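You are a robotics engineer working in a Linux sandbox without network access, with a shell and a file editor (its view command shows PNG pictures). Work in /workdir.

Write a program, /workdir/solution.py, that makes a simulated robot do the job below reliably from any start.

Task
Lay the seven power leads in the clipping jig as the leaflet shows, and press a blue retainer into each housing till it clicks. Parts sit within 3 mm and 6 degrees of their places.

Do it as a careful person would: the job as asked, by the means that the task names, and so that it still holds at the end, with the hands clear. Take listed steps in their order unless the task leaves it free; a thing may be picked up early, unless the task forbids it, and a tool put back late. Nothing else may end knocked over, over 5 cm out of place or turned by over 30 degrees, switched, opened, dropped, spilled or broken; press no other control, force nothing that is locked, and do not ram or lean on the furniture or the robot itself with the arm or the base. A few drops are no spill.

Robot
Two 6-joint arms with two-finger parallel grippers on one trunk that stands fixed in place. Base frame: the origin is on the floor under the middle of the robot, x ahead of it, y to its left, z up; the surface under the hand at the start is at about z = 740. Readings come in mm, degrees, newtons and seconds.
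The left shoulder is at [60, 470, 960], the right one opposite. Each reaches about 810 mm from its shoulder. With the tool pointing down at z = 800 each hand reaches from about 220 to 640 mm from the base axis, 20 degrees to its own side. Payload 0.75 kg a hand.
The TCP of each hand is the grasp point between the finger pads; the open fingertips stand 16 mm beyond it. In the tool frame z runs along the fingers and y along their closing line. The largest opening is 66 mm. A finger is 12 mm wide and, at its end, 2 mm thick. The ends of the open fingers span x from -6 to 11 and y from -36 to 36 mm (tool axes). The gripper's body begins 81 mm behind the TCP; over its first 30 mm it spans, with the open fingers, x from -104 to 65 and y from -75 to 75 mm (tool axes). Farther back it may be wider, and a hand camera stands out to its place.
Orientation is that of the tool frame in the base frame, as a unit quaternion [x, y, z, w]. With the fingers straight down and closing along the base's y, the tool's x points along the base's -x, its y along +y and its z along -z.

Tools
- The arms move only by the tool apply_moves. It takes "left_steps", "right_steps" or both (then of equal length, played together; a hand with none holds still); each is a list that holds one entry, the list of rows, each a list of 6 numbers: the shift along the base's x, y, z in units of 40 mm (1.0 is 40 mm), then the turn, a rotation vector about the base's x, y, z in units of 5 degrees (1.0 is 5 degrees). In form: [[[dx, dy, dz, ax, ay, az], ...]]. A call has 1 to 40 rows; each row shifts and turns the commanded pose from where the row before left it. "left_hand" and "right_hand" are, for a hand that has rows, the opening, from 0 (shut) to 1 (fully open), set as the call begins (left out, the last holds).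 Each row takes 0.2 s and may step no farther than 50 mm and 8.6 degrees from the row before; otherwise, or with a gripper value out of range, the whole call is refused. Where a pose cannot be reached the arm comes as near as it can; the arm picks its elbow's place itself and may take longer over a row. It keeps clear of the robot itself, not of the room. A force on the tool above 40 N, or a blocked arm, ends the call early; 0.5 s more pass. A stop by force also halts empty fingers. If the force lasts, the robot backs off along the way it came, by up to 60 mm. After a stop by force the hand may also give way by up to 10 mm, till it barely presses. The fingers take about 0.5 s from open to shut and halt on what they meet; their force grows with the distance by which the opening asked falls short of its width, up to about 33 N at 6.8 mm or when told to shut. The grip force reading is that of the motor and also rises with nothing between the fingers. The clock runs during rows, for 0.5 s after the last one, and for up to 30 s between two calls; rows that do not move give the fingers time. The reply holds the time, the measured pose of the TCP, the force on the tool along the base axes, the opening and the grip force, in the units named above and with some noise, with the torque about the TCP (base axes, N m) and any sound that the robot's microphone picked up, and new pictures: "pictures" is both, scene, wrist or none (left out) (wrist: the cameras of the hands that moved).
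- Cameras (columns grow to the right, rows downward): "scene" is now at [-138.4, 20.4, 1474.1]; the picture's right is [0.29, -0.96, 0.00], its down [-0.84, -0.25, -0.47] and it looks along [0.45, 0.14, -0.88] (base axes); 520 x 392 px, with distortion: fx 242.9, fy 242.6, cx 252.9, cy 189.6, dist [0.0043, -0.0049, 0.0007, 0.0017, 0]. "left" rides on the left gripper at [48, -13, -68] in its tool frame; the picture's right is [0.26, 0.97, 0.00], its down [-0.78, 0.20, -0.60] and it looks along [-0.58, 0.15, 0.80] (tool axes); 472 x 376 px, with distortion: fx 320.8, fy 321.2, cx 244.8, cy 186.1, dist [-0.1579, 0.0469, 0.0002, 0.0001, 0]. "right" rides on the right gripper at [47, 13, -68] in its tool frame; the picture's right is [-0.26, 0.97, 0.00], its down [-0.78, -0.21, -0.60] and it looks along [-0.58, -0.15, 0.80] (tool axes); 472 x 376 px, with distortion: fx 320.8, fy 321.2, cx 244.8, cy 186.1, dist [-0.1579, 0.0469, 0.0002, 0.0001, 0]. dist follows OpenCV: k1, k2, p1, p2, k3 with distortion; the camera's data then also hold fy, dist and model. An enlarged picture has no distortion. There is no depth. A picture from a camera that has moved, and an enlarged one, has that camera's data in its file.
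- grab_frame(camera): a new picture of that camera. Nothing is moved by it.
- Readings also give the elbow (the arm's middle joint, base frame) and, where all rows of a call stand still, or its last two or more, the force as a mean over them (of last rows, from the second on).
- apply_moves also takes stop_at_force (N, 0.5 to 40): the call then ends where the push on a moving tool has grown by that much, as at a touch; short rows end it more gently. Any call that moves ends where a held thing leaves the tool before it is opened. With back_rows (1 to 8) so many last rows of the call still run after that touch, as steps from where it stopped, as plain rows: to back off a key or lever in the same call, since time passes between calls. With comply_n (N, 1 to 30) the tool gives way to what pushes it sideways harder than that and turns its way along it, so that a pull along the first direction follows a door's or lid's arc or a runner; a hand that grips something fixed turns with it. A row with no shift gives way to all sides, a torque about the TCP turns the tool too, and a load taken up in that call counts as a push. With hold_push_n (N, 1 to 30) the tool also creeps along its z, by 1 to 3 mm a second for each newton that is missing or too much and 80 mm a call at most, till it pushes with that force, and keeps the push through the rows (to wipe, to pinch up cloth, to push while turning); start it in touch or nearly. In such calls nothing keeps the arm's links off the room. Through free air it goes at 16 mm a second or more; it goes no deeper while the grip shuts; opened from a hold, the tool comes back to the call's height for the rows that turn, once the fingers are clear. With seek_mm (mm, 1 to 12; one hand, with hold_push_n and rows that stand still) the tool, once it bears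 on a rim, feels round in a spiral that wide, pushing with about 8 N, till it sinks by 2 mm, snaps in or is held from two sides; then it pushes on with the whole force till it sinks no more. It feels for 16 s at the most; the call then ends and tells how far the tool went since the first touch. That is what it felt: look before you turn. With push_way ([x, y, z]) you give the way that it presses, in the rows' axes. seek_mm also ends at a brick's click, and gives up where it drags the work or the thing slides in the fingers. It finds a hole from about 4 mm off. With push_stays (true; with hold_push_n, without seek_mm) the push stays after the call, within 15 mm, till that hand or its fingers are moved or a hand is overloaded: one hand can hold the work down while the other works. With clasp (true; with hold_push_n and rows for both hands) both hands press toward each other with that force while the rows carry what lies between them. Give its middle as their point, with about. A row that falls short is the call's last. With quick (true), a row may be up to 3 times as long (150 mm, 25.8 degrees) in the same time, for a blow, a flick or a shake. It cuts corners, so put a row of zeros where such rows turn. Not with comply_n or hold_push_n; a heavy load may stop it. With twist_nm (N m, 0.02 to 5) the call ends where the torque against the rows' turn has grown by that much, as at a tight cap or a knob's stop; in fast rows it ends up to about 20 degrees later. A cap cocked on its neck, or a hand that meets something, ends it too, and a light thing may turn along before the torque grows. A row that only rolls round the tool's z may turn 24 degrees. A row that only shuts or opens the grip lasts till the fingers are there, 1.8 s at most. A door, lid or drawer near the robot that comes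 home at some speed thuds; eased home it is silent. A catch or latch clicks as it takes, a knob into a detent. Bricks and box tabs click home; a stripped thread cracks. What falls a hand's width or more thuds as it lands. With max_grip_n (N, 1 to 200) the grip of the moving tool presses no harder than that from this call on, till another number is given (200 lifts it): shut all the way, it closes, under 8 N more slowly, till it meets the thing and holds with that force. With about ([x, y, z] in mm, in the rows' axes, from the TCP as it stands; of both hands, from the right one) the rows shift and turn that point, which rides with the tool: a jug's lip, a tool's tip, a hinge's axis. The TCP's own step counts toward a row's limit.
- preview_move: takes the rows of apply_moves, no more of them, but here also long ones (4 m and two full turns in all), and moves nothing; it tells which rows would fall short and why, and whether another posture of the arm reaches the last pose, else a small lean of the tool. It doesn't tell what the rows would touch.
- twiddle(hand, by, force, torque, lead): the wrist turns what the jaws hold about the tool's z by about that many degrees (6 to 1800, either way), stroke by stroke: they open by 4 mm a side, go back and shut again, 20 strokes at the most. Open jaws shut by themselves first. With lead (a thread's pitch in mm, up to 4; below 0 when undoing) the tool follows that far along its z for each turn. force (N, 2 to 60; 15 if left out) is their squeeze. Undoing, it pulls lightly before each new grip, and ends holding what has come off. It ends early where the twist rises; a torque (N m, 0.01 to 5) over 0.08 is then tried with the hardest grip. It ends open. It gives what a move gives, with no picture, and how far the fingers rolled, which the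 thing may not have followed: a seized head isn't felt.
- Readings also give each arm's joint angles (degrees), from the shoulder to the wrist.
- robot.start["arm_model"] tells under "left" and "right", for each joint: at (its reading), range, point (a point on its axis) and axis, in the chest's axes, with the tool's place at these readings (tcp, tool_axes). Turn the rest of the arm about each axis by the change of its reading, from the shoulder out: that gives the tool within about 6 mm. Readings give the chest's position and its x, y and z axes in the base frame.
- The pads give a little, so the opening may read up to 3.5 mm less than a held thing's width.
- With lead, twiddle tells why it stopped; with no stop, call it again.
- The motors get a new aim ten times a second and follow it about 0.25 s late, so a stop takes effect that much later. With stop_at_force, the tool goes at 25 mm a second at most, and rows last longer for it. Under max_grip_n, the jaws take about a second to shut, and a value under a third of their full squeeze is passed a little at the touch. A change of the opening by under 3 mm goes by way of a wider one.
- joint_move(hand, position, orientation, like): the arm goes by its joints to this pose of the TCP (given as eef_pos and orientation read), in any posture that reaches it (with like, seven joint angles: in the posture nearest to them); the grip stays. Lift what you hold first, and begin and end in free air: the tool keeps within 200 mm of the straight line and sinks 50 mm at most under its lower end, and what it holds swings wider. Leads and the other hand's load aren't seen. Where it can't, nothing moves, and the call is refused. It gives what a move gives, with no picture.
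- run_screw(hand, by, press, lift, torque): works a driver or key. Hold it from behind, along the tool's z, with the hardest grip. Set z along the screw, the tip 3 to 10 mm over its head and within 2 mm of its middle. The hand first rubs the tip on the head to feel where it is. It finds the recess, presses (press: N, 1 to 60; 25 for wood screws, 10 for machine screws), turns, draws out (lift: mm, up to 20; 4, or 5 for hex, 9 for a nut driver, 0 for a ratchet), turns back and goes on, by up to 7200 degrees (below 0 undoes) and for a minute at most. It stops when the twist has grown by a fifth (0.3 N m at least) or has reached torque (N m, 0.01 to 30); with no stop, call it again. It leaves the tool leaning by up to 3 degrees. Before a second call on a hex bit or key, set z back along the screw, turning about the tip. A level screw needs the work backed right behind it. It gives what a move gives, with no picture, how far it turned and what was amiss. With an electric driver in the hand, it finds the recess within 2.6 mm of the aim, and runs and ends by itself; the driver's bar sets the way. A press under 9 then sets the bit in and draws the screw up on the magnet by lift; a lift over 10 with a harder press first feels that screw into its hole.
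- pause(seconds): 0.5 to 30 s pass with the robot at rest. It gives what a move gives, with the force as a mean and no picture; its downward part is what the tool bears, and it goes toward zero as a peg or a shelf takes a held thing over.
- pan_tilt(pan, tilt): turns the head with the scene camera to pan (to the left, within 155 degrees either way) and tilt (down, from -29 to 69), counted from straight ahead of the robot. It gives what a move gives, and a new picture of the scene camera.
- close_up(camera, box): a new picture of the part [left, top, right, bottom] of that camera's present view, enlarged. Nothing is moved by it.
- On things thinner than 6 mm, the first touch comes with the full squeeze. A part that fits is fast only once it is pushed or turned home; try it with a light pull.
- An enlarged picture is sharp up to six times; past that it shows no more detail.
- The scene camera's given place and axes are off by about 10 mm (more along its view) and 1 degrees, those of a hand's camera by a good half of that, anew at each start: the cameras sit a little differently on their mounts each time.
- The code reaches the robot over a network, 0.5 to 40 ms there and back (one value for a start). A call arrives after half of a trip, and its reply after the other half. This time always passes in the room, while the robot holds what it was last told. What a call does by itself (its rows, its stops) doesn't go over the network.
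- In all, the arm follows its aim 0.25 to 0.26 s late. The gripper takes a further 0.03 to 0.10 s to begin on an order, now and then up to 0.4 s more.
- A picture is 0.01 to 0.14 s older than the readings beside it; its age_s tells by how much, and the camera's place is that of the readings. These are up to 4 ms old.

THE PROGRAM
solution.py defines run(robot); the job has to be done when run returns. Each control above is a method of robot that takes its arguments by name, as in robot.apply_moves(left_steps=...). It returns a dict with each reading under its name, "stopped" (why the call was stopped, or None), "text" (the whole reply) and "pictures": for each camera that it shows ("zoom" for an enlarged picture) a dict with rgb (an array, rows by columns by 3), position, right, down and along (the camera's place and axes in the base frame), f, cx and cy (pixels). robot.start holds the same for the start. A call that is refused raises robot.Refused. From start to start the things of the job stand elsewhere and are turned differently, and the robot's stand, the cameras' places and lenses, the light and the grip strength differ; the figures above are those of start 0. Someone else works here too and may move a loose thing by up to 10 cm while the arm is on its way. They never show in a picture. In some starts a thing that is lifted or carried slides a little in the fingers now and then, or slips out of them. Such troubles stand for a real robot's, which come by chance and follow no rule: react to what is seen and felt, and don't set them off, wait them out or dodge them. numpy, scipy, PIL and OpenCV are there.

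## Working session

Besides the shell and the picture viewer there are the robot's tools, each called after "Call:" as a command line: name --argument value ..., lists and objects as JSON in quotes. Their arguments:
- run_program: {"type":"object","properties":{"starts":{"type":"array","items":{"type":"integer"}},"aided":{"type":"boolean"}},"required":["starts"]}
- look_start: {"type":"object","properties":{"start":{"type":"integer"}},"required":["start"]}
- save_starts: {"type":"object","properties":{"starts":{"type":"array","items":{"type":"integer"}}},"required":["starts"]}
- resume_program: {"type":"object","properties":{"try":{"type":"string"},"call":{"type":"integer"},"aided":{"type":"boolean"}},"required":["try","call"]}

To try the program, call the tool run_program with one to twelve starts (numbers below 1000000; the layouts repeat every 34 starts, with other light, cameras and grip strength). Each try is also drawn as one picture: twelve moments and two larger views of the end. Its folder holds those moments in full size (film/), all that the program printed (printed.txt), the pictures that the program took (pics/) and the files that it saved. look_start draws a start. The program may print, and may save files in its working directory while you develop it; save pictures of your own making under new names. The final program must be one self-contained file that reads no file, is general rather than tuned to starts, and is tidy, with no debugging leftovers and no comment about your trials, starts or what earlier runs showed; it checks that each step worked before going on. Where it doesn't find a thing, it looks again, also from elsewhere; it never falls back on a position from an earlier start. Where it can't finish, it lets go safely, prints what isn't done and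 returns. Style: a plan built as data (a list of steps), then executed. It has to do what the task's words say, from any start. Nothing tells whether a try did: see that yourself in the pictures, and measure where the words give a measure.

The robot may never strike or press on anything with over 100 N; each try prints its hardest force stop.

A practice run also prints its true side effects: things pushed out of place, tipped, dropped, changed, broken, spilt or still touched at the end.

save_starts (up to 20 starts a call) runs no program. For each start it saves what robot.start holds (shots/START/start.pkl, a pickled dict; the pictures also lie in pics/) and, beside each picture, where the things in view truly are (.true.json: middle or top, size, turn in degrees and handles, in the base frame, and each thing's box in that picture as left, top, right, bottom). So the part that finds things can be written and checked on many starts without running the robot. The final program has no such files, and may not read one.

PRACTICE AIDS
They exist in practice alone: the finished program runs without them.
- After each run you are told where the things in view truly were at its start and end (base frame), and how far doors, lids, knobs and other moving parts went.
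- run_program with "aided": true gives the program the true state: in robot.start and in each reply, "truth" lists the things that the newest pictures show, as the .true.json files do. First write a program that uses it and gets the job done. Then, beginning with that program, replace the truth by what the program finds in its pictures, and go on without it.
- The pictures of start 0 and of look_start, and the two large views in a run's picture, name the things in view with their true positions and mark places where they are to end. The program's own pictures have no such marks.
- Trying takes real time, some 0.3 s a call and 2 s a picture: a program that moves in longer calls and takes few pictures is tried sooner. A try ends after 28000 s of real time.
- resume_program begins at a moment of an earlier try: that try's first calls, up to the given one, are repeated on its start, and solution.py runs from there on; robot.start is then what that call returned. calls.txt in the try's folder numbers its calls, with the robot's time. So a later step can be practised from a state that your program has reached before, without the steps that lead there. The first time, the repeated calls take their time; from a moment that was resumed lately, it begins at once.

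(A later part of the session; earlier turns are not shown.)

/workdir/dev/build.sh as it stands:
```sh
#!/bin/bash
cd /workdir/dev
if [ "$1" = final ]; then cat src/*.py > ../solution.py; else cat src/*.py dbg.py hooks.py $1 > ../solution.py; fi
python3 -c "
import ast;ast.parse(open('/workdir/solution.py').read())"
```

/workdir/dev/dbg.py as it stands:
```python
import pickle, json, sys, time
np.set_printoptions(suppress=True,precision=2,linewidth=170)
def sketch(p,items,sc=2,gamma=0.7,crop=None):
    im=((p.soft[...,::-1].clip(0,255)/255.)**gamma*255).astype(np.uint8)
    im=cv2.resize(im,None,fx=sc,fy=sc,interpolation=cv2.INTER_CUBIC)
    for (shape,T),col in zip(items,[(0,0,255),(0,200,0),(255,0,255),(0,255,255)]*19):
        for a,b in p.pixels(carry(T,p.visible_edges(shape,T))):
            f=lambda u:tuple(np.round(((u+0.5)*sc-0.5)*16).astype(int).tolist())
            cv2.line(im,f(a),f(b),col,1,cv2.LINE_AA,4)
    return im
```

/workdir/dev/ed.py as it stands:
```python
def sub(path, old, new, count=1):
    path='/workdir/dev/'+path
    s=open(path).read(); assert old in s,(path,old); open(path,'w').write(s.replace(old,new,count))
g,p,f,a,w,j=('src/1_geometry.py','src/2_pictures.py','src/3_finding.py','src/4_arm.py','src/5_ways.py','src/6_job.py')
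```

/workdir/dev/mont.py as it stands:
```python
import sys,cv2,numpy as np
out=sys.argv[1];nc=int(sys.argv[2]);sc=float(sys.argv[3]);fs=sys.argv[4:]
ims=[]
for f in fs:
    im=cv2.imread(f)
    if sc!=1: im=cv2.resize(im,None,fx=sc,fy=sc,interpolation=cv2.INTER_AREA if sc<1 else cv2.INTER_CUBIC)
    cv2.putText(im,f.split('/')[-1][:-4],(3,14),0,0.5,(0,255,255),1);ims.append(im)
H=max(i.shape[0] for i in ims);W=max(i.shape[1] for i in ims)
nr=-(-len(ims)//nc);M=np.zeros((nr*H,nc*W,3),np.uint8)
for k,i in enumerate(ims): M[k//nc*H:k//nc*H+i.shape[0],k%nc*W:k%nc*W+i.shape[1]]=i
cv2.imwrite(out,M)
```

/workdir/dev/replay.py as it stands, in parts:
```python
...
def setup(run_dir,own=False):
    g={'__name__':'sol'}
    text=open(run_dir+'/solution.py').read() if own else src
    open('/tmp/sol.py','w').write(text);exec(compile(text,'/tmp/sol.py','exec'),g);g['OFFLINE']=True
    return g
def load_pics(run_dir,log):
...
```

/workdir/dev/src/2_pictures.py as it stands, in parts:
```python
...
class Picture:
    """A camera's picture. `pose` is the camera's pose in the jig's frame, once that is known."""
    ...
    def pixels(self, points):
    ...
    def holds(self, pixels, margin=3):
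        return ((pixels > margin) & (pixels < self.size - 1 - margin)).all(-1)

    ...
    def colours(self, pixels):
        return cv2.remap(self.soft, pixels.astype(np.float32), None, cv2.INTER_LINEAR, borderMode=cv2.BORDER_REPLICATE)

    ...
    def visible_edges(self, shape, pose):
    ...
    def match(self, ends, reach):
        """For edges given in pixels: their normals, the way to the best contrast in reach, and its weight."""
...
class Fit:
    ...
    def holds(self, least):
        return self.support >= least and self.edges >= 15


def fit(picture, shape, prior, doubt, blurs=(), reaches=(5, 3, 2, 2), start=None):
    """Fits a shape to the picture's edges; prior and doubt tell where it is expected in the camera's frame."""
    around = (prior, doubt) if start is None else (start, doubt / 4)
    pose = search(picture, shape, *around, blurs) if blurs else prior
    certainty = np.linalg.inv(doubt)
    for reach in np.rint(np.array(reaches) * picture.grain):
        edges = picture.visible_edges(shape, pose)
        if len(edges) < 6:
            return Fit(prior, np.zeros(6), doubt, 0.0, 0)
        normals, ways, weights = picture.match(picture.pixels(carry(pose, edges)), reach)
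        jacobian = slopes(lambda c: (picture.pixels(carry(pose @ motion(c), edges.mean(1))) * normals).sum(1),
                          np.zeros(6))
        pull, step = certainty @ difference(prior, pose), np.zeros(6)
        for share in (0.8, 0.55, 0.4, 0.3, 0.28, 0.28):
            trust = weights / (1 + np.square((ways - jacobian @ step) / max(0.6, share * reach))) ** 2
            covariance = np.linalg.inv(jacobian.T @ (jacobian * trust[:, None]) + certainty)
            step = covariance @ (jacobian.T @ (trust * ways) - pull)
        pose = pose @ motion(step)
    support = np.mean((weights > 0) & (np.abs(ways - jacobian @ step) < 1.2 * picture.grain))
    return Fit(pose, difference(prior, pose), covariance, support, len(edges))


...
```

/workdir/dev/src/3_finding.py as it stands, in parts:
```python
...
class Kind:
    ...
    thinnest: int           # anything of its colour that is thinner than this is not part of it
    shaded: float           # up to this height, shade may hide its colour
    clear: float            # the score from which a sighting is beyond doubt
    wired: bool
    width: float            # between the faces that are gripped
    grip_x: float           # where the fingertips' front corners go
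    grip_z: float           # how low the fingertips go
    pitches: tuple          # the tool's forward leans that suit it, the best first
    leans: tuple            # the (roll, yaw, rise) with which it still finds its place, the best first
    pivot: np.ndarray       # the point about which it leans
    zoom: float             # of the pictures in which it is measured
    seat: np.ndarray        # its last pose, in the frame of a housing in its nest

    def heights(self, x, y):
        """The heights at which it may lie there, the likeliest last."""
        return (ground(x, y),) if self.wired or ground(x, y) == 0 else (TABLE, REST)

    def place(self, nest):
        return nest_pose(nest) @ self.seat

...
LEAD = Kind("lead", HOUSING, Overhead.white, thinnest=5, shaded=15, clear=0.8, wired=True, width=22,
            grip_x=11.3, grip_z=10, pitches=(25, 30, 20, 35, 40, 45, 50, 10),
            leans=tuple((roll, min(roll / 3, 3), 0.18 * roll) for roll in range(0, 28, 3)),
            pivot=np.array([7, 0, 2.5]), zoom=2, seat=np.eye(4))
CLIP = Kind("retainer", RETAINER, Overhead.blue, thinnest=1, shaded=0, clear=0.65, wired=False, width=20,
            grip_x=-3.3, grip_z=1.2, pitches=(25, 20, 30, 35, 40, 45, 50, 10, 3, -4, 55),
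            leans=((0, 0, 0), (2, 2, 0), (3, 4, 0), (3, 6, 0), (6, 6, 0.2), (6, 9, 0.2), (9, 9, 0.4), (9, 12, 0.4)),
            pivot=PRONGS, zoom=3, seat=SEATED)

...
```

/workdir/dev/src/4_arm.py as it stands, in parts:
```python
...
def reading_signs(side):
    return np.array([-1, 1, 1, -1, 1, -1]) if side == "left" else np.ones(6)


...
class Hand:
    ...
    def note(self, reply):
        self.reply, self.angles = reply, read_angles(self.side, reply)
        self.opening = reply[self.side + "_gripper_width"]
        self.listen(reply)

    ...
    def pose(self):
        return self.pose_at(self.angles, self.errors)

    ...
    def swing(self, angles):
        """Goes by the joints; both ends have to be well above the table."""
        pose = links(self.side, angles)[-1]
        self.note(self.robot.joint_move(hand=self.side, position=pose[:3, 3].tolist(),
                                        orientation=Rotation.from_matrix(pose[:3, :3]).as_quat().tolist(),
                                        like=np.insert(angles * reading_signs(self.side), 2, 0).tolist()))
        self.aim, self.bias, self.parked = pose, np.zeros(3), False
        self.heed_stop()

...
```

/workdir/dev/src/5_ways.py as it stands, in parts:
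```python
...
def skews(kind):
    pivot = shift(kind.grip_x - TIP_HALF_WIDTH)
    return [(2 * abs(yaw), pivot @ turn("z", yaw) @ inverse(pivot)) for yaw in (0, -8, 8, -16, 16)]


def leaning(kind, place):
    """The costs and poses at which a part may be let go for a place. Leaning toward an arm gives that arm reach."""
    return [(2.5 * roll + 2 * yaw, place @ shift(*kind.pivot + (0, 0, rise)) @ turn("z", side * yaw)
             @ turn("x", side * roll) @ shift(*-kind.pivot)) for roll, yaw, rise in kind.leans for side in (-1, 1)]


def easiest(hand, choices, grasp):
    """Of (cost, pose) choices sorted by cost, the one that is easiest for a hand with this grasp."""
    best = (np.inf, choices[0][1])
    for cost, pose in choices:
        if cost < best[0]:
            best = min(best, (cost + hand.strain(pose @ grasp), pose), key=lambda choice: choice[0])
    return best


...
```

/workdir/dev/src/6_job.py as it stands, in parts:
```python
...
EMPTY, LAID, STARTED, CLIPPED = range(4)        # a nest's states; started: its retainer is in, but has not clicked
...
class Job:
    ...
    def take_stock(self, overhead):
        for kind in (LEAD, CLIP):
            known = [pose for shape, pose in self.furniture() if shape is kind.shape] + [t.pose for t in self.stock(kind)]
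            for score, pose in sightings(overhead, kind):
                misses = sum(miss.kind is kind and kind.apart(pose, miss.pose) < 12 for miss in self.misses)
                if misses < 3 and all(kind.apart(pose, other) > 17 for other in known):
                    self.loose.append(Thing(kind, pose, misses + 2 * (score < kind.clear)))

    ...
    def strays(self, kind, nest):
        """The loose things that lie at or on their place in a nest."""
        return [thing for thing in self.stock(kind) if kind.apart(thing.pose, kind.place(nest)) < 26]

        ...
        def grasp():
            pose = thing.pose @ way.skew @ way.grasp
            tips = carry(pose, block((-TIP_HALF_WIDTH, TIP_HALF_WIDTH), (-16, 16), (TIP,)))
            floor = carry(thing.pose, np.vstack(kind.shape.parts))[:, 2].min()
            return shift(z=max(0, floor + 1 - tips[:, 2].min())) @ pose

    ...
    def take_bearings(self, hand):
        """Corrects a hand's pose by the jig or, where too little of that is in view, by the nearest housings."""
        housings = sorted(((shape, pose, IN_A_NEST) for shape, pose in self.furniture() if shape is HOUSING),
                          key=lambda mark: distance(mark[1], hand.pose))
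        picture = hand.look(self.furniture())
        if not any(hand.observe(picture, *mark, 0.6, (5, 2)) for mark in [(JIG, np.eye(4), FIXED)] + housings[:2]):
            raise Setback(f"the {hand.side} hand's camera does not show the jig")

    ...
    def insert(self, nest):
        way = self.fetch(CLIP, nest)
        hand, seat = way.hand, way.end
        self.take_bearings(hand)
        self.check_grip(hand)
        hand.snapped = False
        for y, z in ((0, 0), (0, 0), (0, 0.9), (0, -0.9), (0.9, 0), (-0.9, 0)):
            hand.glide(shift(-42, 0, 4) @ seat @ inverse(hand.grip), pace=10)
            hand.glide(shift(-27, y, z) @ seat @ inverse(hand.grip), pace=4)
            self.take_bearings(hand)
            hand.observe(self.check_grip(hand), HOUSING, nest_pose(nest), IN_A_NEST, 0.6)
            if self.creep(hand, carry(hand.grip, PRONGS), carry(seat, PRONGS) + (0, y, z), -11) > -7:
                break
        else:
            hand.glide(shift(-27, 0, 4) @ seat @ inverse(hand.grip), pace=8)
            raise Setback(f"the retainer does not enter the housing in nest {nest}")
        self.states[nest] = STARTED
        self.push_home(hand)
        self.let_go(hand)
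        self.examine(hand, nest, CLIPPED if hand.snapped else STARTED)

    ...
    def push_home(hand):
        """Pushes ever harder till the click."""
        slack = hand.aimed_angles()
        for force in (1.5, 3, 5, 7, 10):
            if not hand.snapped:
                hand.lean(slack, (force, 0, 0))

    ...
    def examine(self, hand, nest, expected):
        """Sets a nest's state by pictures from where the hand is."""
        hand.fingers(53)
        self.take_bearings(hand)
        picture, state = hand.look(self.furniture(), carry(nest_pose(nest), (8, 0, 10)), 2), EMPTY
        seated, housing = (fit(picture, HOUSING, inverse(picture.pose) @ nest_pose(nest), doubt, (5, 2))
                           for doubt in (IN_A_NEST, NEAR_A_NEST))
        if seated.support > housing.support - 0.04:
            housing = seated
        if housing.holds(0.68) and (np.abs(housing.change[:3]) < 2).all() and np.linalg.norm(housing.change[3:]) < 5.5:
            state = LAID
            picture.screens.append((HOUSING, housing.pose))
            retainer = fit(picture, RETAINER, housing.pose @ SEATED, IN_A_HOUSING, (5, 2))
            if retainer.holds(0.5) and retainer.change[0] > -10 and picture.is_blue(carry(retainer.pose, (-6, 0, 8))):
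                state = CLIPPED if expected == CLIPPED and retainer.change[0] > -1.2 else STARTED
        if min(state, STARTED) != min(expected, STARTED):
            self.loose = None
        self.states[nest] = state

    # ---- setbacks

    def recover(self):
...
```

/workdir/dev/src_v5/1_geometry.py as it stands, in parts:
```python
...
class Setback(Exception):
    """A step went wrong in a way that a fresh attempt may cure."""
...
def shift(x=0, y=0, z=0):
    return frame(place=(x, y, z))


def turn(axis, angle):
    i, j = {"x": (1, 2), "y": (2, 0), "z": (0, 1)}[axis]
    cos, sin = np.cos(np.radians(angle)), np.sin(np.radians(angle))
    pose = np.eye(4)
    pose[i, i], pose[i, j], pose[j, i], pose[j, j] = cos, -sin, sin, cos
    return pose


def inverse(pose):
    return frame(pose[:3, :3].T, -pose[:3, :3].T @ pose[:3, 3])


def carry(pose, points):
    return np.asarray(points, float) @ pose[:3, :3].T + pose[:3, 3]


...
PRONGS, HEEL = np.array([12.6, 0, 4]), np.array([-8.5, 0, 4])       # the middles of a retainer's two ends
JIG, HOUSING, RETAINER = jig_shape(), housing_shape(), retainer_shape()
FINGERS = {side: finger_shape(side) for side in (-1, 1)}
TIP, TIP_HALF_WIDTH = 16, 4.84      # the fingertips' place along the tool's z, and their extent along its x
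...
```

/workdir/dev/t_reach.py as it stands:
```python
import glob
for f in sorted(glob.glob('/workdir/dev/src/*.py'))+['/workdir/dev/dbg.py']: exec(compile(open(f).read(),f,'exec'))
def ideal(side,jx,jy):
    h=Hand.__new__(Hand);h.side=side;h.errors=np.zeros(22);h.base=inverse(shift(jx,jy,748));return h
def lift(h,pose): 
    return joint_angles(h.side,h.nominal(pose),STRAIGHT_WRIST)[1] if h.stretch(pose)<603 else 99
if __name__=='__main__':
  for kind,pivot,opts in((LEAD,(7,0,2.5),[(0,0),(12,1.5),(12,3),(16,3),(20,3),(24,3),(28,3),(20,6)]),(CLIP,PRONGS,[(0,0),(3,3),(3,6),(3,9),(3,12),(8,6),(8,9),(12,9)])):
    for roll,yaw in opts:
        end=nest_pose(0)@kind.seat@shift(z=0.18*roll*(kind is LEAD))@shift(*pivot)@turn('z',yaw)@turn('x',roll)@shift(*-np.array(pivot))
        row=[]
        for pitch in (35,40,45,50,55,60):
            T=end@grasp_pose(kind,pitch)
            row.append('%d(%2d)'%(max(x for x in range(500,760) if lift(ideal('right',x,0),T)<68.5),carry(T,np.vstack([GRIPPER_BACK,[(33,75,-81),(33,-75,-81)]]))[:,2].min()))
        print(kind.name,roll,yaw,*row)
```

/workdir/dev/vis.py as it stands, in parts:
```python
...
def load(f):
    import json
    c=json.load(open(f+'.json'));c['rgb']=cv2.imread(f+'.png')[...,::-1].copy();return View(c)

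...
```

```bash
cd /workdir/dev; grep -l 'refused' ../runs/*/printed.txt; grep -n -B10 -A6 'refused' ../runs/023_start44/printed.txt | cut -c1-200 | head -120
```

```text
../runs/016_start0/printed.txt
../runs/016_start13/printed.txt
../runs/016_start5/printed.txt
../runs/016_start6/printed.txt
../runs/023_start44/printed.txt
269- 279.4   mv r tip [-55.4 -16.8  43.5] err [ 0.  -0.1 -2.1] b [ 0.3 -0.1  1. ] F [ 8. 11. -7.] w 28.9
270- 280.5    fit#104 call 256 jig sup 0.77/371 d [ 0.03 -0.11 -0.06 -0.04 -0.04 -0.02] chi 0.3
271- 280.5    fit#105 call 257 hou sup 0.49/132 d [-0.1  -0.61 -0.02  0.02  0.01 -1.12] chi 1.9
272- 280.5    fit#106 call 257 hou sup 0.95/117 d [-1.44  2.93  3.62 18.96 -1.59  1.19] chi 6.2
273- 280.5 examined 0 0 EXPECTED 1
274-lay: the lead does not sit in nest 0
275- 280.5 recover call 257
276- 280.5 lay 0 call 257
277- 280.5 survey call 257
278- 282.9   mv r tip [-56.3 -16.4  78.4] err [ 0.1 -0.8 -1.6] b [ 0.3 -0.2 -0.1] F [ 5.  6. -6.] w 52.9
279: 282.9   !! refused joint_move it found no way there; nothing moved
280-lay: it found no way there; nothing moved
281- 282.9 recover call 258
282- 282.9 lay -2 call 258
283- 282.9 survey call 258
284- 284.9    sight lead 0.98(-35,-121,0) 0.98(-35,81,-2) 0.95(-35,41,0) 0.95(-130,-258,26) 0.95(21,-260,9) 0.93(-33,119,0) 0.88(-34,-2,0)
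285- 284.9    sight retainer 0.83(-238,164,4) 0.82(-233,44,2) 0.82(-236,124,4) 0.82(-232,3,4) 0.81(-235,84,4) 0.80(-231,-36,4) 0.79(-229,-75,-8)
--
529- 492.4   lean 10 tip [-40.7 -39.1  12.5] F [-25.  12.  10.] held [-35.3 -40.7   5.5  -3.5   0.4 -15.5]
530- 496.0   mv l tip [-61.6 -22.9  40.6] err [-0.7  1.  -0.8] b [-0.  -0.4  1.1] F [  7. -10.  -6.] w 33.0
531- 497.1    fit#181 call 475 jig sup 0.77/501 d [ 0.13  0.18 -0.04  0.01 -0.02  0.01] chi 0.5
532- 497.1    fit#182 call 476 hou sup 0.40/105 d [ 0.24  0.17  0.02 -0.02 -0.01  0.06] chi 0.7
533- 497.1    fit#183 call 476 hou sup 0.66/92 d [  0.15   0.93   2.56 -12.82  -4.78  -6.59] chi 5.1
534- 497.1 examined -1 0 EXPECTED 2
535- 497.1 clip 0 call 476
536- 497.1 clip 1 call 476
537- 497.1 survey call 476
538- 499.5   mv l tip [-63.  -21.7  78.6] err [-0.5  0.3 -1.4] b [-0.4  0.2  0.7] F [ 7. -8. -7.] w 52.9
539: 499.5   !! refused joint_move it found no way there; nothing moved
540-clip: it found no way there; nothing moved
541- 499.5 recover call 477
542- 499.5 clip 1 call 477
543- 499.5 survey call 477
544: 499.5   !! refused joint_move it found no way there; nothing moved
545-clip: it found no way there; nothing moved
546- 499.5 recover call 477
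547- 499.5 clip 2 call 477
548- 499.5 survey call 477
549- 501.6    sight lead 0.98(-35,81,-2) 0.96(-35,-121,2) 0.96(-35,40,0) 0.93(-33,119,0) 0.81(-25,5,-7) 0.73(-33,-84,4) 0.66(-33,-42,-2)
550- 501.6    sight retainer 0.82(-236,124,4) 0.82(-238,164,4) 0.82(-233,44,2) 0.81(-235,84,4) 0.72(-37,-87,77) 0.64(-36,-35,-21)
```

```bash
cd /workdir/dev; cat > /tmp/r.py <<'E'
import pickle,numpy as np
for d in ('023_start44','016_start0','016_start13','016_start5','016_start6'):
    s,log=pickle.load(open('/workdir/runs/%s/log.pkl'%d,'rb'))
    last=None
    for i,(n,k,r) in enumerate(log):
        if isinstance(r,str):
            h=k.get('hand');print(d,i,n,r[:70],h,last and last[h+'_joint angles'] if h else '',np.round(k.get('like',0)),np.round(k.get('position',0)))
        elif 'left_eef_pos' in r: last=r
E
python3 /tmp/r.py | head -30
```

```text
023_start44 258 joint_move it found no way there; nothing moved right [49.3, 52.6, 0.0, 63.4, -48.0, 24.0, 101.3] [ -2. -11.   0. 128.   0.  63.  -2.] [ 330. -480.  930.]
023_start44 478 joint_move it found no way there; nothing moved left [51.1, 47.3, 0.0, 75.1, -71.9, 29.4, 93.9] [ -2. -11.   0. 128.  -0.  63.  -2.] [330. 480. 930.]
023_start44 479 joint_move it found no way there; nothing moved left [51.1, 47.3, 0.0, 75.1, -71.9, 29.4, 93.9] [ -2. -11.   0. 128.  -0.  63.  -2.] [330. 480. 930.]
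016_start0 2233 apply_moves row 1 steps farther than a row can; nothing moved None  0 0
016_start0 2234 apply_moves row 1 steps farther than a row can; nothing moved None  0 0
016_start0 2235 apply_moves row 1 steps farther than a row can; nothing moved None  0 0
016_start0 2236 apply_moves row 1 steps farther than a row can; nothing moved None  0 0
016_start0 2237 apply_moves row 1 steps farther than a row can; nothing moved None  0 0
016_start0 2238 apply_moves row 1 steps farther than a row can; nothing moved None  0 0
016_start0 2239 apply_moves row 1 steps farther than a row can; nothing moved None  0 0
016_start0 2240 apply_moves row 1 steps farther than a row can; nothing moved None  0 0
016_start0 2241 apply_moves row 1 steps farther than a row can; nothing moved None  0 0
016_start0 2242 apply_moves row 1 steps farther than a row can; nothing moved None  0 0
016_start0 2243 apply_moves row 1 steps farther than a row can; nothing moved None  0 0
016_start0 2244 apply_moves row 1 steps farther than a row can; nothing moved None  0 0
016_start0 2245 apply_moves row 1 steps farther than a row can; nothing moved None  0 0
016_start0 2246 apply_moves row 1 steps farther than a row can; nothing moved None  0 0
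016_start0 2247 apply_moves row 1 steps farther than a row can; nothing moved None  0 0
016_start0 2248 apply_moves row 1 steps farther than a row can; nothing moved None  0 0
016_start0 2249 apply_moves row 1 steps farther than a row can; nothing moved None  0 0
016_start0 2250 apply_moves row 1 steps farther than a row can; nothing moved None  0 0
016_start0 2251 apply_moves row 1 steps farther than a row can; nothing moved None  0 0
016_start0 2252 apply_moves row 1 steps farther than a row can; nothing moved None  0 0
016_start0 2253 apply_moves row 1 steps farther than a row can; nothing moved None  0 0
016_start0 2254 apply_moves row 1 steps farther than a row can; nothing moved None  0 0
016_start0 2255 apply_moves row 1 steps farther than a row can; nothing moved None  0 0
016_start0 2256 apply_moves row 1 steps farther than a row can; nothing moved None  0 0
016_start0 2257 apply_moves row 1 steps farther than a row can; nothing moved None  0 0
016_start0 2258 apply_moves row 1 steps farther than a row can; nothing moved None  0 0
016_start0 2259 apply_moves row 1 steps farther than a row can; nothing moved None  0 0Traceback (most recent call last):
  File "/tmp/r.py", line 7, in <module>
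    h=k.get('hand');print(d,i,n,r[:70],h,last and last[h+'_joint angles'] if h else '',np.round(k.get('like',0)),np.round(k.get('position',0)))
                    ~~~~~^^^^^^^^^^^^^^^^^^^^^^^^^^^^^^^^^^^^^^^^^^^^^^^^^^^^^^^^^^^^^^^^^^^^^^^^^^^^^^^^^^^^^^^^^^^^^^^^^^^^^^^^^^^^^^^^^^^^^^
BrokenPipeError: [Errno 32] Broken pipe
```

```bash
cd /workdir/dev; grep -n -B22 'not where it was seen' ../runs/024_start38/printed.txt | cut -c1-170 | head -70; grep -c 'not where' ../runs/024_*/printed.txt
```

```text
138- 147.3   mv l tip [-37.5  43.3  36.1] err [ 0.3 -0.1 -0.2] b [-0.3  0.9  0.4] F [-5.  4.  3.] w 20.9 held [-45.8  40.3  22.5 -14.8   0.2  -2.9]
139- 147.3    fit#64 call 129 jig sup 0.92/494 d [ 0.01  0.14  0.16  0.01 -0.06  0.05] chi 0.4
140- 147.3    fit#65 call 130 hou sup 0.83/89 d [ 0.25  0.03 -0.12 -1.58 -0.36 -0.35] chi 1.1
141- 149.4   mv l tip [-32.   42.9  28.2] err [-0.  -0.4 -0.2] b [-0.1  0.8  0.3] F [-6.  4.  3.] w 20.9 held [-40.2  39.9  14.5 -15.3   0.3  -3.1]
142- 150.3   mv l tip [-28.8  42.6  25.3] err [-0.1 -0.6 -0.1] b [-0.2  0.6  0.2] F [-5.  3.  4.] w 20.9 held [-36.9  39.7  11.6 -15.3   0.3  -3.1]
143- 151.7   mv l tip [-27.8  42.6  16.6] err [ 0.5 -0.6  1.7] b [-0.3  0.3  0.1] F [-8.  5.  8.] w 20.9 held [-36.   39.6   2.9 -15.4   0.3  -2.9]
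144- 155.8   mv l tip [-58.1  48.8  42.9] err [ 0.  -0.8  0.8] b [-0.3  0.3  0.1] F [ 6. -4. -6.] w 32.8
145- 157.4    fit#66 call 138 jig sup 0.90/604 d [-0.03 -0.19  0.1  -0.04  0.02 -0.01] chi 0.6
146- 157.4    fit#67 call 139 hou sup 0.40/112 d [-0.04  1.32 -0.   -0.07 -0.01  2.02] chi 3.9
147- 157.4    fit#68 call 139 hou sup 0.87/126 d [  0.01  -0.37   2.42 -12.36  -0.88  -1.25] chi 3.6
148- 157.4 examined 1 0 EXPECTED 1
149- 157.4 RESULT (15, 3, 0, 0) 0 68
150- 157.4 survey call 139
151- 159.7   mv l tip [-57.8  48.   80.5] err [ 0.2 -0.5  0.5] b [-0.3 -0.2  0.6] F [ 4. -4. -6.] w 52.8
152- 162.1    sight lead 0.98(83,-217,-4) 0.98(64,310,-11) 0.98(-42,-178,2) 0.97(-71,217,17) 0.96(-150,-237,-17) 0.94(-148,-311,21) 0.89(-35,42,-2)
153- 162.1    sight retainer 0.90(-224,-2,-8) 0.90(-211,76,-6) 0.90(-217,38,-9) 0.90(-238,-81,-8) 0.89(-231,-42,-9) 0.88(-244,-121,-9) 0.87(-250,-158,-19)
154- 162.1 approach left lead [-35.  42.   0.   0.   0.  -2.] cost 0.0 grasp [  0. -50.   0.] skew 0 end [-36.  39.   9. -24.   1.  -3.]  stretch 422 386 call 148
155- 167.8   mv l tip [-60.6  43.6  42.8] err [0.4 0.6 0.1] b [0. 0. 0.] F [-4.  4.  4.] w 52.8
156- 167.8    sight lead
157- 167.8    fit#69 call 151 hou sup 0.76/133 d [ -1.27  -3.01   2.41 -12.64  -1.31   0.25] chi 2.1
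158- 167.8    fit#70 call 152 hou sup 0.70/132 d [ 0.08  0.12  0.07 -0.03  0.13  0.28] chi 0.2
159- 167.8    fit#71 call 152 hou sup 0.45/118 d [-0.9   0.28  0.49 -0.12 -0.07  3.62] chi 1.9
160:trouble: the lead is not where it was seen
161- 167.8 recover call 152
162- 167.8 survey call 152
163- 170.1   mv l tip [-61.9  43.6  79.9] err [-1.4  0.1 -0.1] b [0.2 0.3 0.1] F [ 3. -5. -6.] w 52.8
164- 172.7    sight lead 0.98(83,-217,-4) 0.98(-42,-178,2) 0.98(64,310,-11) 0.97(-71,217,17) 0.96(-150,-237,-17) 0.95(-148,-311,21) 0.89(-35,42,-2)
165- 172.7    sight retainer 0.90(-224,-2,-8) 0.90(-211,76,-6) 0.90(-217,38,-9) 0.90(-238,-81,-8) 0.89(-231,-42,-9) 0.88(-244,-121,-9) 0.87(-250,-158,-19)
166- 172.7 approach left lead [-35.  42.   0.   0.   0.  -2.] cost 0.0 grasp [  0. -50.   0.] skew 0 end [-36.  40.   8. -21.   1.  -3.]  stretch 422 389 call 161
167- 178.3   mv l tip [-60.4  43.3  43.6] err [0.6 0.4 1. ] b [0. 0. 0.] F [-3.  4.  4.] w 52.8
168- 178.3    sight lead
169- 178.3    fit#72 call 164 hou sup 0.74/133 d [ -0.91  -2.74   1.92 -12.73  -1.5    0.25] chi 2.0
170- 178.3    fit#73 call 164 hou sup 0.65/71 d [ 7.52  0.61  2.78  4.73 -4.5   6.08] chi 1.8
171- 178.3    fit#74 call 164 hou sup 0.58/124 d [ -1.03 -11.96  -6.92   2.67   5.78   1.7 ] chi 2.6
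172- 178.3    fit#75 call 164 hou sup 0.59/116 d [ -5.3   15.27 -10.3    0.13   0.5    0.95] chi 3.7
173- 178.3    fit#76 call 164 hou sup 0.65/86 d [ 6.91  3.72 -1.7  -2.25 16.39 -9.35] chi 3.4
174- 178.3    fit#77 call 164 hou sup 0.62/127 d [ 6.84 10.51 -6.53 -9.77 14.78 -1.2 ] chi 3.3
175- 178.3    fit#78 call 164 hou sup 0.49/131 d [  1.92  -7.93  -2.2   11.11 -18.67  -7.1 ] chi 3.3
176- 178.3    fit#79 call 164 hou sup 0.55/122 d [ 0.23 15.22 -9.54 -6.71  5.33  2.44] chi 3.7
177- 178.3    fit#80 call 164 hou sup 0.61/120 d [-11.09 -10.68 -10.75  19.98   2.39   2.55] chi 5.0
178- 178.3    fit#81 call 164 hou sup 0.44/131 d [-10.66   4.62  -5.95   7.06   2.74  -0.96] chi 2.9
179- 178.3    fit#82 call 164 hou sup 0.42/127 d [  2.77   0.52   2.24 -12.57  -2.57  -1.89] chi 1.9
180- 178.3    fit#83 call 164 hou sup 0.44/123 d [ 0.52  0.65  0.96 10.88 -0.85 -9.77] chi 2.2
181- 178.3    fit#84 call 165 hou sup 0.68/133 d [-0.78  0.44  0.13  0.02  0.4   0.38] chi 0.5
182- 178.3    fit#85 call 165 hou sup 0.42/126 d [-1.76  0.35  0.75 -0.23  0.    1.2 ] chi 1.1
183:trouble: the lead is not where it was seen
184- 178.3 recover call 165
185- 178.3 survey call 165
186- 183.9   mv l tip [-61.3  43.1  80.7] err [-0.9 -0.2  0.7] b [0.3 0.2 0.5] F [ 5. -5. -6.] w 52.8
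187- 186.4    sight lead 0.98(83,-217,-4) 0.98(-42,-178,2) 0.98(64,310,-11) 0.97(-71,217,17) 0.96(-150,-237,-17) 0.95(-148,-311,21) 0.89(-35,42,-2)
188- 186.4    sight retainer 0.90(-224,-2,-8) 0.90(-211,76,-6) 0.90(-217,38,-9) 0.90(-238,-81,-8) 0.89(-231,-42,-9) 0.88(-244,-121,-9) 0.87(-250,-158,-19)
189- 186.4 approach left lead [-35.  42.   0.   0.   0.  -2.] cost 0.0 grasp [  0. -50.   0.] skew 0 end [-36.  40.   9. -24.   1.  -3.]  stretch 422 385 call 174
190- 192.0   mv l tip [-61.2  42.7  42.9] err [-0.2 -0.2  0.2] b [0. 0. 0.] F [-3.  4.  3.] w 52.8
191- 192.0    sight lead
192- 192.0    fit#86 call 177 hou sup 0.85/133 d [ -1.23  -2.84   2.11 -12.62  -1.46   0.29] chi 2.0
193- 192.0    fit#87 call 178 hou sup 0.66/133 d [-0.1   0.1   0.11 -0.06  0.34  0.28] chi 0.2
194- 192.0    fit#88 call 178 hou sup 0.42/118 d [ 0.62  0.55 -0.05 -0.1  -0.    3.96] chi 2.0
195:trouble: the lead is not where it was seen
../runs/024_start10/printed.txt:1
../runs/024_start34/printed.txt:2
../runs/024_start36/printed.txt:1
../runs/024_start38/printed.txt:3
```

```bash
cd /workdir/runs/024_start38; python3 ../../dev/mont.py /tmp/m.png 2 0.8 fit070.jpg fit087.jpg; grep -B3 'not where' ../024_start10/printed.txt ../024_start34/printed.txt ../024_start36/printed.txt | cut -c1-170; cat ../../dev/t_wrist.py
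```

```text
../024_start10/printed.txt- 401.2    fit#197 call 363 hou sup 0.61/79 d [ -6.52   3.27  -3.12  17.25  -4.41 -11.21] chi 3.2
../024_start10/printed.txt- 401.2    fit#198 call 364 hou sup 0.69/55 d [ 0.71 -0.42  0.65  0.21  0.71 -3.  ] chi 1.3
../024_start10/printed.txt- 401.2    fit#199 call 364 hou sup 0.65/105 d [-0.37  0.12 -0.06 -0.02 -0.15 -0.88] chi 0.5
../024_start10/printed.txt:trouble: the lead is not where it was seen
--
../024_start34/printed.txt- 955.4    fit#428 call 859 hou sup 0.46/123 d [ -3.04   1.58  -1.05  10.02  -3.6  -12.2 ] chi 2.5
../024_start34/printed.txt- 955.4    fit#429 call 860 hou sup 0.65/122 d [-0.92 -0.82  0.17 -1.75  0.97  1.52] chi 0.8
../024_start34/printed.txt- 955.4    fit#430 call 860 hou sup 0.56/135 d [ 1.73  0.83 -1.33 -0.04 -0.13  0.84] chi 1.1
../024_start34/printed.txt:trouble: the lead is not where it was seen
--
../024_start34/printed.txt- 969.6    fit#442 call 872 hou sup 0.48/123 d [ -5.01   1.52  -1.24   9.08  -1.7  -11.19] chi 2.4
../024_start34/printed.txt- 969.6    fit#443 call 873 hou sup 0.62/104 d [-1.27 -1.19 -0.06 -2.59  0.67  1.63] chi 1.0
../024_start34/printed.txt- 969.6    fit#444 call 873 hou sup 0.50/135 d [ 1.94  1.55 -1.5   0.02 -0.11  1.01] chi 1.3
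../024_start34/printed.txt:trouble: the lead is not where it was seen
--
../024_start36/printed.txt- 862.8    fit#359 call 767 hou sup 0.75/81 d [ 9.82  4.55 -4.89  7.54 21.39 -4.65] chi 4.3
../024_start36/printed.txt- 862.8    fit#360 call 768 hou sup 0.62/84 d [-1.65  1.17 -0.41  0.2   0.77  0.03] chi 1.1
../024_start36/printed.txt- 862.8    fit#361 call 768 hou sup 0.53/134 d [-0.88 -0.15  0.64  0.17  0.03  1.23] chi 0.9
../024_start36/printed.txt:trouble: the lead is not where it was seen
"""sightings in the recorded wrist pictures in which things were spotted"""
import sys,glob,pickle,numpy as np,replay
for d in sys.argv[1:]:
    g=replay.setup(d);globals().update({k:v for k,v in g.items() if not k.startswith('__')})
    start,log=pickle.load(open(d+'/log.pkl','rb'));replay.load_pics(d,log)
    log=[l for l in log if not isinstance(l[2],str)]
    R=pickle.load(open(d+'/fits.pkl','rb'));res={'hou':[],'ret':[]};done=set()
    for i,r in enumerate(R):
        if r[8]!='spot' or r[1] in done: continue
        done.add(r[1]);m=next(x for x in R[i:] if x[8]=='measure')
        if m[9]<0.8: continue
        T=m[3]@m[4];kind=LEAD if r[2]=='hou' else CLIP
        p=Picture(next(iter(log[r[1]-1][2]['pictures'].values())));p.pose=r[3]
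        p.screens=[(FINGERS[s] if s in(1,-1) else {'hou':HOUSING,'ret':RETAINER}[s],P) for s,P in r[7]]
        x,y,_=carry(T,kind.shape.middle)
        S=[(sc,P) for sc,P in g['_sight'](Overhead(p,(x-70,x+70),(y-70,y+70)),kind) if kind.apart(P,T)<15]
        res[r[2]].append('%.2f/%d/%d'%(S[0][0],kind.apart(S[0][1],T),abs(heading(inverse(T)@S[0][1]))) if S else '-')
    print(d[-11:],*res['hou'][:7],'|',*res['ret'][:7])
```

View /tmp/m.png

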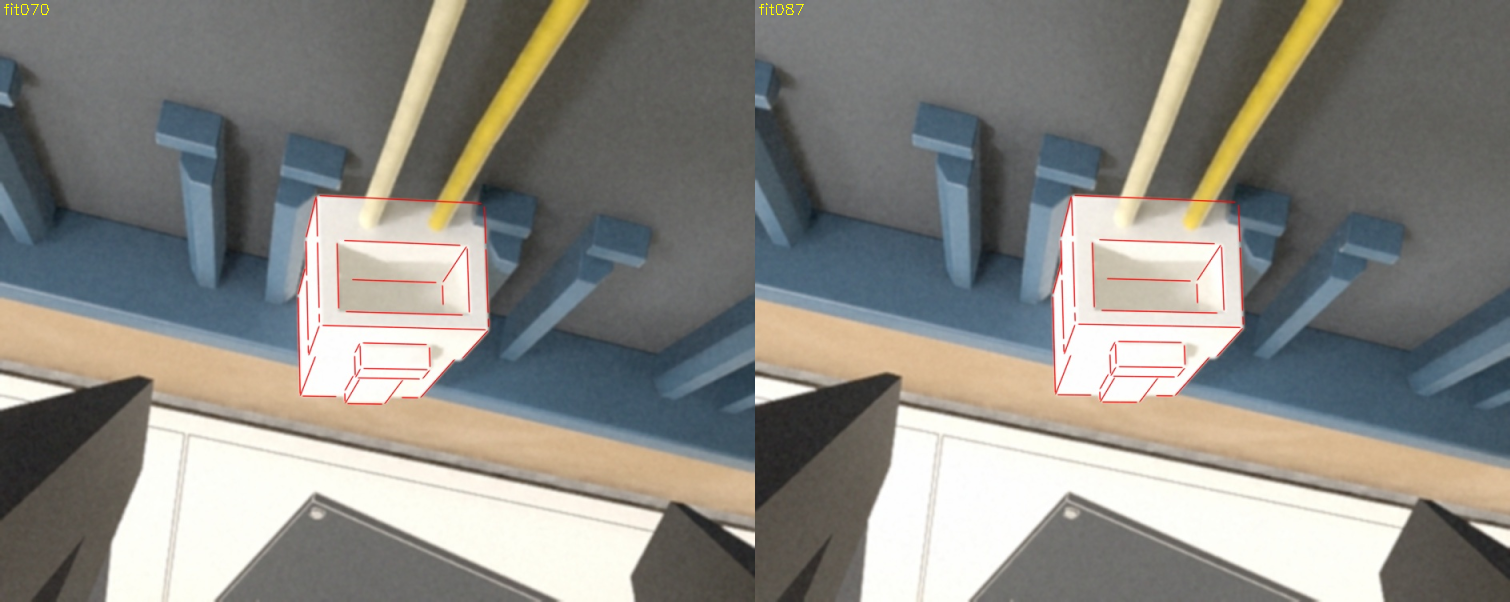

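```bash
cd /workdir/dev; cat > t_burnt.py <<'E'
import sys,glob,pickle,numpy as np,replay
for d in sys.argv[1:]:
    g=replay.setup(d);globals().update({k:v for k,v in g.items() if not k.startswith('__')})
    start,log=pickle.load(open(d+'/log.pkl','rb'));replay.load_pics(d,log)
    log=[l for l in log if not isinstance(l[2],str)]
    R=pickle.load(open(d+'/fits.pkl','rb'));out=[];cache={}
    for r in R:
        if r[2]!='hou': continue
        if r[1] not in cache: cache={r[1]:Picture(next(iter(log[r[1]-1][2]['pictures'].values())))}
        p=cache[r[1]];p.grain=r[6]
        p.screens=[(FINGERS[s] if s in(1,-1) else {'hou':HOUSING,'ret':RETAINER}[s],P) for s,P in r[7]]
        e=p.visible_edges(HOUSING,r[4])
        if len(e)<15: continue
        ends=p.pixels(carry(r[4],e));n,w,wt=p.match(ends,np.rint(2*p.grain))
        b=(wt>0)&(np.abs(w)<1.2*p.grain);c=p.colours(ends).min((1,2))
        s=[np.average(b,weights=np.where((c>t)&~b,0.25,1)) for t in (240,)]
        if s[0]-b.mean()>0.04: out.append('%d%s %.2f>%.2f'%(r[0],r[8][:2],b.mean(),s[0]))
    print(d[-11:],len(out),'|'.join(out[:60]))
E
python3 t_burnt.py ../runs/024_start38 ../runs/024_start34 ../runs/022_start1{2,4,5,6}
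```

```text
024_start38 167 23ch 0.85>0.90|25<g 0.90>0.97|26<g 0.90>0.97|28sp 0.76>0.83|29sp 0.78>0.86|30sp 0.77>0.84|31me 0.81>0.92|32me 0.80>0.92|35ch 0.85>0.90|39<g 0.89>0.96|40<g 0.88>0.95|47me 0.76>0.87|48me 0.77>0.87|51ch 0.82>0.87|53<g 0.89>0.96|54<g 0.90>0.96|59me 0.82>0.92|60me 0.82>0.92|61me 0.74>0.89|62me 0.75>0.91|65ch 0.83>0.89|68<g 0.87>0.95|69sp 0.76>0.82|70me 0.70>0.88|71me 0.43>0.52|72sp 0.74>0.87|73sp 0.63>0.72|74sp 0.57>0.63|75sp 0.58>0.62|80sp 0.62>0.66|82sp 0.44>0.50|83sp 0.44>0.50|84me 0.68>0.89|85me 0.42>0.55|87me 0.66>0.87|88me 0.42>0.54|90sp 0.72>0.85|91sp 0.62>0.68|92sp 0.49>0.65|94sp 0.46>0.50|95sp 0.59>0.66|103sp 0.41>0.46|104sp 0.44>0.48|105sp 0.44>0.50|106sp 0.41>0.45|107sp 0.48>0.52|110sp 0.36>0.47|112sp 0.48>0.52|113me 0.75>0.85|114me 0.76>0.86|120sp 0.80>0.90|121sp 0.79>0.89|122me 0.75>0.87|123me 0.75>0.87|128ch 0.82>0.87|129sp 0.77>0.89|130sp 0.77>0.89|133me 0.83>0.88|134me 0.82>0.86|138sp 0.74>0.81
024_start34 33 13sp 0.86>0.92|14sp 0.86>0.92|25sp 0.73>0.80|26sp 0.59>0.66|84sp 0.70>0.82|85sp 0.55>0.64|107sp 0.80>0.91|108sp 0.79>0.92|120sp 0.84>0.92|121sp 0.84>0.92|132sp 0.74>0.82|133sp 0.55>0.65|167sp 0.75>0.81|179sp 0.84>0.91|180sp 0.83>0.91|216sp 0.87>0.95|217sp 0.87>0.95|229sp 0.86>0.94|230sp 0.87>0.94|242sp 0.83>0.93|243sp 0.84>0.94|266sp 0.82>0.87|267sp 0.81>0.86|290sp 0.80>0.93|291sp 0.79>0.92|342sp 0.86>0.95|343sp 0.85>0.94|368sp 0.83>0.93|369sp 0.85>0.94|381sp 0.86>0.94|382sp 0.85>0.94|394sp 0.84>0.93|395sp 0.86>0.94
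022_start12 16 30sp 0.79>0.90|31sp 0.79>0.90|56sp 0.75>0.83|57sp 0.75>0.83|58sp 0.64>0.72|59sp 0.63>0.71|66sp 0.75>0.84|67sp 0.75>0.84|92sp 0.79>0.87|93sp 0.79>0.87|94me 0.82>0.90|95me 0.82>0.90|145ob 0.64>0.88|161ob 0.66>0.84|256<g 0.75>0.85|257<g 0.88>0.93
022_start14 5 210<g 0.76>0.87|211<g 0.79>0.90|246<g 0.82>0.95|247<g 0.82>0.95|266<g 0.84>0.91
022_start15 0 
022_start16 0 
```

```bash
cd /workdir/dev; cat > /tmp/e.py <<'E'
from ed import *
sub(p,'''    support = np.mean((weights > 0) & (np.abs(ways - jacobian @ step) < 1.2 * picture.grain))
''','''    borne_out = (weights > 0) & (np.abs(ways - jacobian @ step) < 1.2 * picture.grain)
    in_glare = picture.colours(picture.pixels(carry(pose, edges))).min((1, 2)) > 240
    support = np.average(borne_out, weights=np.where(in_glare & ~borne_out, 0.25, 1))
''')
sub(f,'''    leans: tuple            # the (roll, yaw, rise) with which it still finds its place, the best first
''','''    leans: tuple            # the (roll, yaw, shortfall, rise) with which it may be let go at its place
''')
sub(f,'''            leans=tuple((roll, min(roll / 3, 3), 0.18 * roll) for roll in range(0, 28, 3)),
            pivot=np.array([7, 0, 2.5]), zoom=2, seat=np.eye(4))''','''            leans=tuple((roll, min(roll / 3, 3), 0, 0.18 * roll + 4.5 * (roll >= 12)) for roll in range(0, 28, 3)),
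            pivot=np.array([7, 0, 1]), zoom=2, seat=np.eye(4))''')
sub(f,'''            leans=((0, 0, 0), (2, 2, 0), (3, 4, 0), (3, 6, 0), (6, 6, 0.2), (6, 9, 0.2), (9, 9, 0.4), (9, 12, 0.4)),
''','''            leans=((0, 0, 0, 0), (2, 2, 0, 0), (3, 4, 0, 0), (3, 6, 0, 0), (6, 6, 0, 0.2), (8, 6, 0, 0.3),
                   (8, 6, 5, 0.3), (8, 9, 5, 0.3), (8, 12, 5, 0.3)),
''')
sub(w,'''    pivot = shift(kind.grip_x - TIP_HALF_WIDTH)
    return [(2 * abs(yaw), pivot @ turn("z", yaw) @ inverse(pivot)) for yaw in (0, -8, 8, -16, 16)]
''','''    """The costs of the turns that the closing fingers may give a thing, and those turns."""
    pivot = shift(kind.grip_x - TIP_HALF_WIDTH, 0, kind.grip_z)
    return [(2 * abs(yaw) + 5 * abs(roll), pivot @ turn("z", yaw) @ turn("x", roll) @ inverse(pivot))
            for roll in ((0, -9, 9) if kind is LEAD else (0,)) for yaw in (0, -8, 8, -16, 16)]
''')
sub(w,'''    return [(2.5 * roll + 2 * yaw, place @ shift(*kind.pivot + (0, 0, rise)) @ turn("z", side * yaw)
             @ turn("x", side * roll) @ shift(*-kind.pivot)) for roll, yaw, rise in kind.leans for side in (-1, 1)]
''','''    return [(2.5 * roll + 2 * yaw + 2 * shortfall, place @ shift(*kind.pivot + (-shortfall, 0, rise))
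             @ turn("z", side * yaw) @ turn("x", side * roll) @ shift(*-kind.pivot))
            for (roll, yaw, shortfall, rise), side in product(kind.leans, (-1, 1))]
''')
sub(w,'''"""Of (cost, pose) choices sorted by cost, the one that is easiest for a hand with this grasp."""''','''"""Of some (cost, pose) choices, the one that is easiest for a hand with this grasp."""''')
sub(a,'''        self.note(self.robot.joint_move(hand=self.side, position=pose[:3, 3].tolist(),
                                        orientation=Rotation.from_matrix(pose[:3, :3]).as_quat().tolist(),
                                        like=np.insert(angles * reading_signs(self.side), 2, 0).tolist()))
''','''        order = dict(hand=self.side, position=pose[:3, 3].tolist(),
                     orientation=Rotation.from_matrix(pose[:3, :3]).as_quat().tolist(),
                     like=np.insert(angles * reading_signs(self.side), 2, 0).tolist())
        for _ in range(4):
            with suppress(self.robot.Refused):
                self.note(self.robot.joint_move(**order))
                break
        else:
            raise Setback(f"the {self.side} arm finds no way")
''')
sub(j,'''                if misses < 3 and all(''','''                if (misses < 3 or score >= kind.clear) and all(''')
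sub(j,'''        hand, seat = way.hand, way.end
        self.take_bearings(hand)
''','''        hand, goal = way.hand, carry(way.end, PRONGS)
        shortfall = carry(CLIP.place(nest), PRONGS)[0] - goal[0]       # a retainer that leans much is only started
        seat = shift(shortfall) @ way.end
        self.take_bearings(hand)
''')
sub(j,'''carry(seat, PRONGS) + (0, y, z), -11) > -7:''','''goal + (0, y, z), shortfall - 11) > shortfall - 7:''')
sub(j,'''        self.states[nest] = STARTED
        self.push_home(hand)
''','''        self.states[nest] = STARTED
        if shortfall < 1:
            self.push_home(hand)
''')
sub(j,'''        if min(state, STARTED) != min(expected, STARTED):
            self.loose = None
''','''        if min(state, STARTED) != min(expected, STARTED):
            self.loose = None
        elif state == EMPTY and housing.holds(0.78):
            for thing in self.strays(LEAD, nest)[:1]:
                thing.pose = picture.pose @ housing.pose
''')
E
python3 /tmp/e.py; ./build.sh; cat t_plan.py; time python3 t_plan.py 8 0 8,657,0
```

```text
"""ideal run of the planner on the recorded layouts: t_plan.py [dx [jig y]] starts..."""
import sys,glob,os,time
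exec(open('/workdir/dev/t_reach.py').read().split("if __name__")[0])
import t_survey
def layout(s):
    d=sorted(glob.glob('/workdir/runs/02[012]_start%d'%s))[-1];p,jig=t_survey.survey_picture(d)
    t=json.load(open(f'/workdir/shots/{s}/pics/000_scene.true.json'));t=t if isinstance(t,list) else t['things']
    o=Overhead(p,(-380,270),(-450,450));out=[]
    for kind in(LEAD,CLIP): out+=[(kind,T) for sc,T in sightings(o,kind) if sc>kind.clear-0.05][:7]
    L=np.array([x['centre'][:2] for x in t if x['name']=='power lead'])
    jig=L.mean(0)-np.mean([carry(T,(6.5,0,0))[:2] for k,T in out if k is LEAD],0)
    return jig,out
def trial(jig,things,verbose=False):
    job=Job.__new__(Job);job.hands=[ideal(s,*jig) for s in SIDES];job.states=dict.fromkeys(NESTS,EMPTY)
    job.loose=[Thing(k,T) for k,T in things];job.taken=[];job.misses=[];job.scan=lambda k:None;out=[];t0=time.process_time()
    for action,nest in job.plan():
        if action=='inspect' or job.states[nest]!={'lay':EMPTY,'clip':LAID}[action]: continue
        kind=LEAD if action=='lay' else CLIP;word=''
        try:
            thing=job.choose(kind,nest)
            for _ in range(4):
                way=job.plan_way(thing,leaning(kind,kind.place(nest)));d=difference(levelled(way.end),way.end)[3]
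                word+=way.hand.side[0].upper()+('s%d'%heading(way.skew) if abs(heading(way.skew))>1 else '')+('(%.0f,%.0f)'%(abs(d),abs(heading(way.end))) if abs(d)>1 else '')+('!%d'%way.cost if way.cost>40 else '')
                job.loose.remove(thing);job.taken.append(thing)
                if not way.relay: job.states[nest]=LAID if kind is LEAD else CLIPPED;break
                thing=Thing(kind,at_height(levelled(way.end),ground(*way.end[:2,3])));job.loose.append(thing);word+='>'
        except Setback as e: word+='XXX'
        out.append('%d:%s'%(nest,word))
    return ' '.join(out)+'  %.0fs'%(time.process_time()-t0)
if __name__=='__main__':
    for a in sys.argv[1:]:
        s,*pos=a.split(',');jig,things=layout(int(s))
        if pos: jig=np.array(pos,float)
        print(s,jig.round(),trial(jig,things),flush=True)
8 [656.  45.] 3:L 2:L 1:L -3:R 0:R(3,1)!100>Ls-15(6,2)!65 -2:R(9,3) -1:R(27,3)!88 -3:R -2:R(3,4) -1:L(9,9)!55 0:L(2,2) 1:L 2:L 3:L  12s
0 [606. 146.] 3:L 2:L 1:L 0:Ls-7 -1:R(3,1)!41>L -2:Rs7(3,1)!58>L -3:R(3,1)!48>L -3:L -2:L -1:L 0:L 1:L 2:L 3:L  8s
8 [657.   0.] -3:R 3:L -2:R 2:L -1:R(6,2) 1:L(6,2) 0:R(24,3)!82 3:L 2:L 1:L(2,2) 0:L(9,12)!60 -1:R(2,2) -2:R -3:R  12sTraceback (most recent call last):
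  File "/tmp/e.py", line 1, in <module>
    from ed import *
ModuleNotFoundError: No module named 'ed'

real	0m36.973s
user	0m36.953s
sys	0m0.280s
```

```bash
cd /workdir/dev; PYTHONPATH=. python3 /tmp/e.py && ./build.sh && time python3 t_plan.py 8 0 8,657,0 8,659,45 8,659,20
```

```text
8 [656.  45.] 3:L 2:L 1:L -3:R 0:R(3,1)!100>Ls-15(6,2)!65 -2:R(9,3) -1:R(24,3)!84 -3:R -2:R(3,4) -1:L(8,9)!59 0:L(2,2) 1:L 2:L 3:L  14s
0 [606. 146.] 3:L 2:L 1:L 0:Ls-7 -1:R(3,1)!41>L -2:Rs7(3,1)!58>L -3:R(3,1)!48>L -3:L -2:L -1:L 0:L 1:L 2:L 3:L  9s
8 [657.   0.] -3:R 3:L -2:R 2:L -1:R(6,2) 1:L(6,2) 0:R(24,3)!78 3:L 2:L 1:L(2,2) 0:L(8,12)!64 -1:R(2,2) -2:R -3:R  14s
8 [659.  45.] 3:L 2:L 1:L -3:R 0:R(3,1)!106>Ls-15(6,2)!70 -2:R(9,3)!41 -1:R(27,3)!88 -3:R -2:R(3,6) -1:L(8,9)!62 0:L(2,2) 1:L 2:L 3:L  14s
8 [659.  20.] 3:L -3:R 2:L -2:R(3,1) 1:L(3,1) -1:R(15,3)!55 0:R(15,3)!136>Ls-8(15,3)!71 -3:R -2:R -1:R(6,6)!42 0:L(6,6)!42 1:L 2:L 3:L  13s
real	1m12.339s
user	1m12.260s
sys	0m0.408s
```

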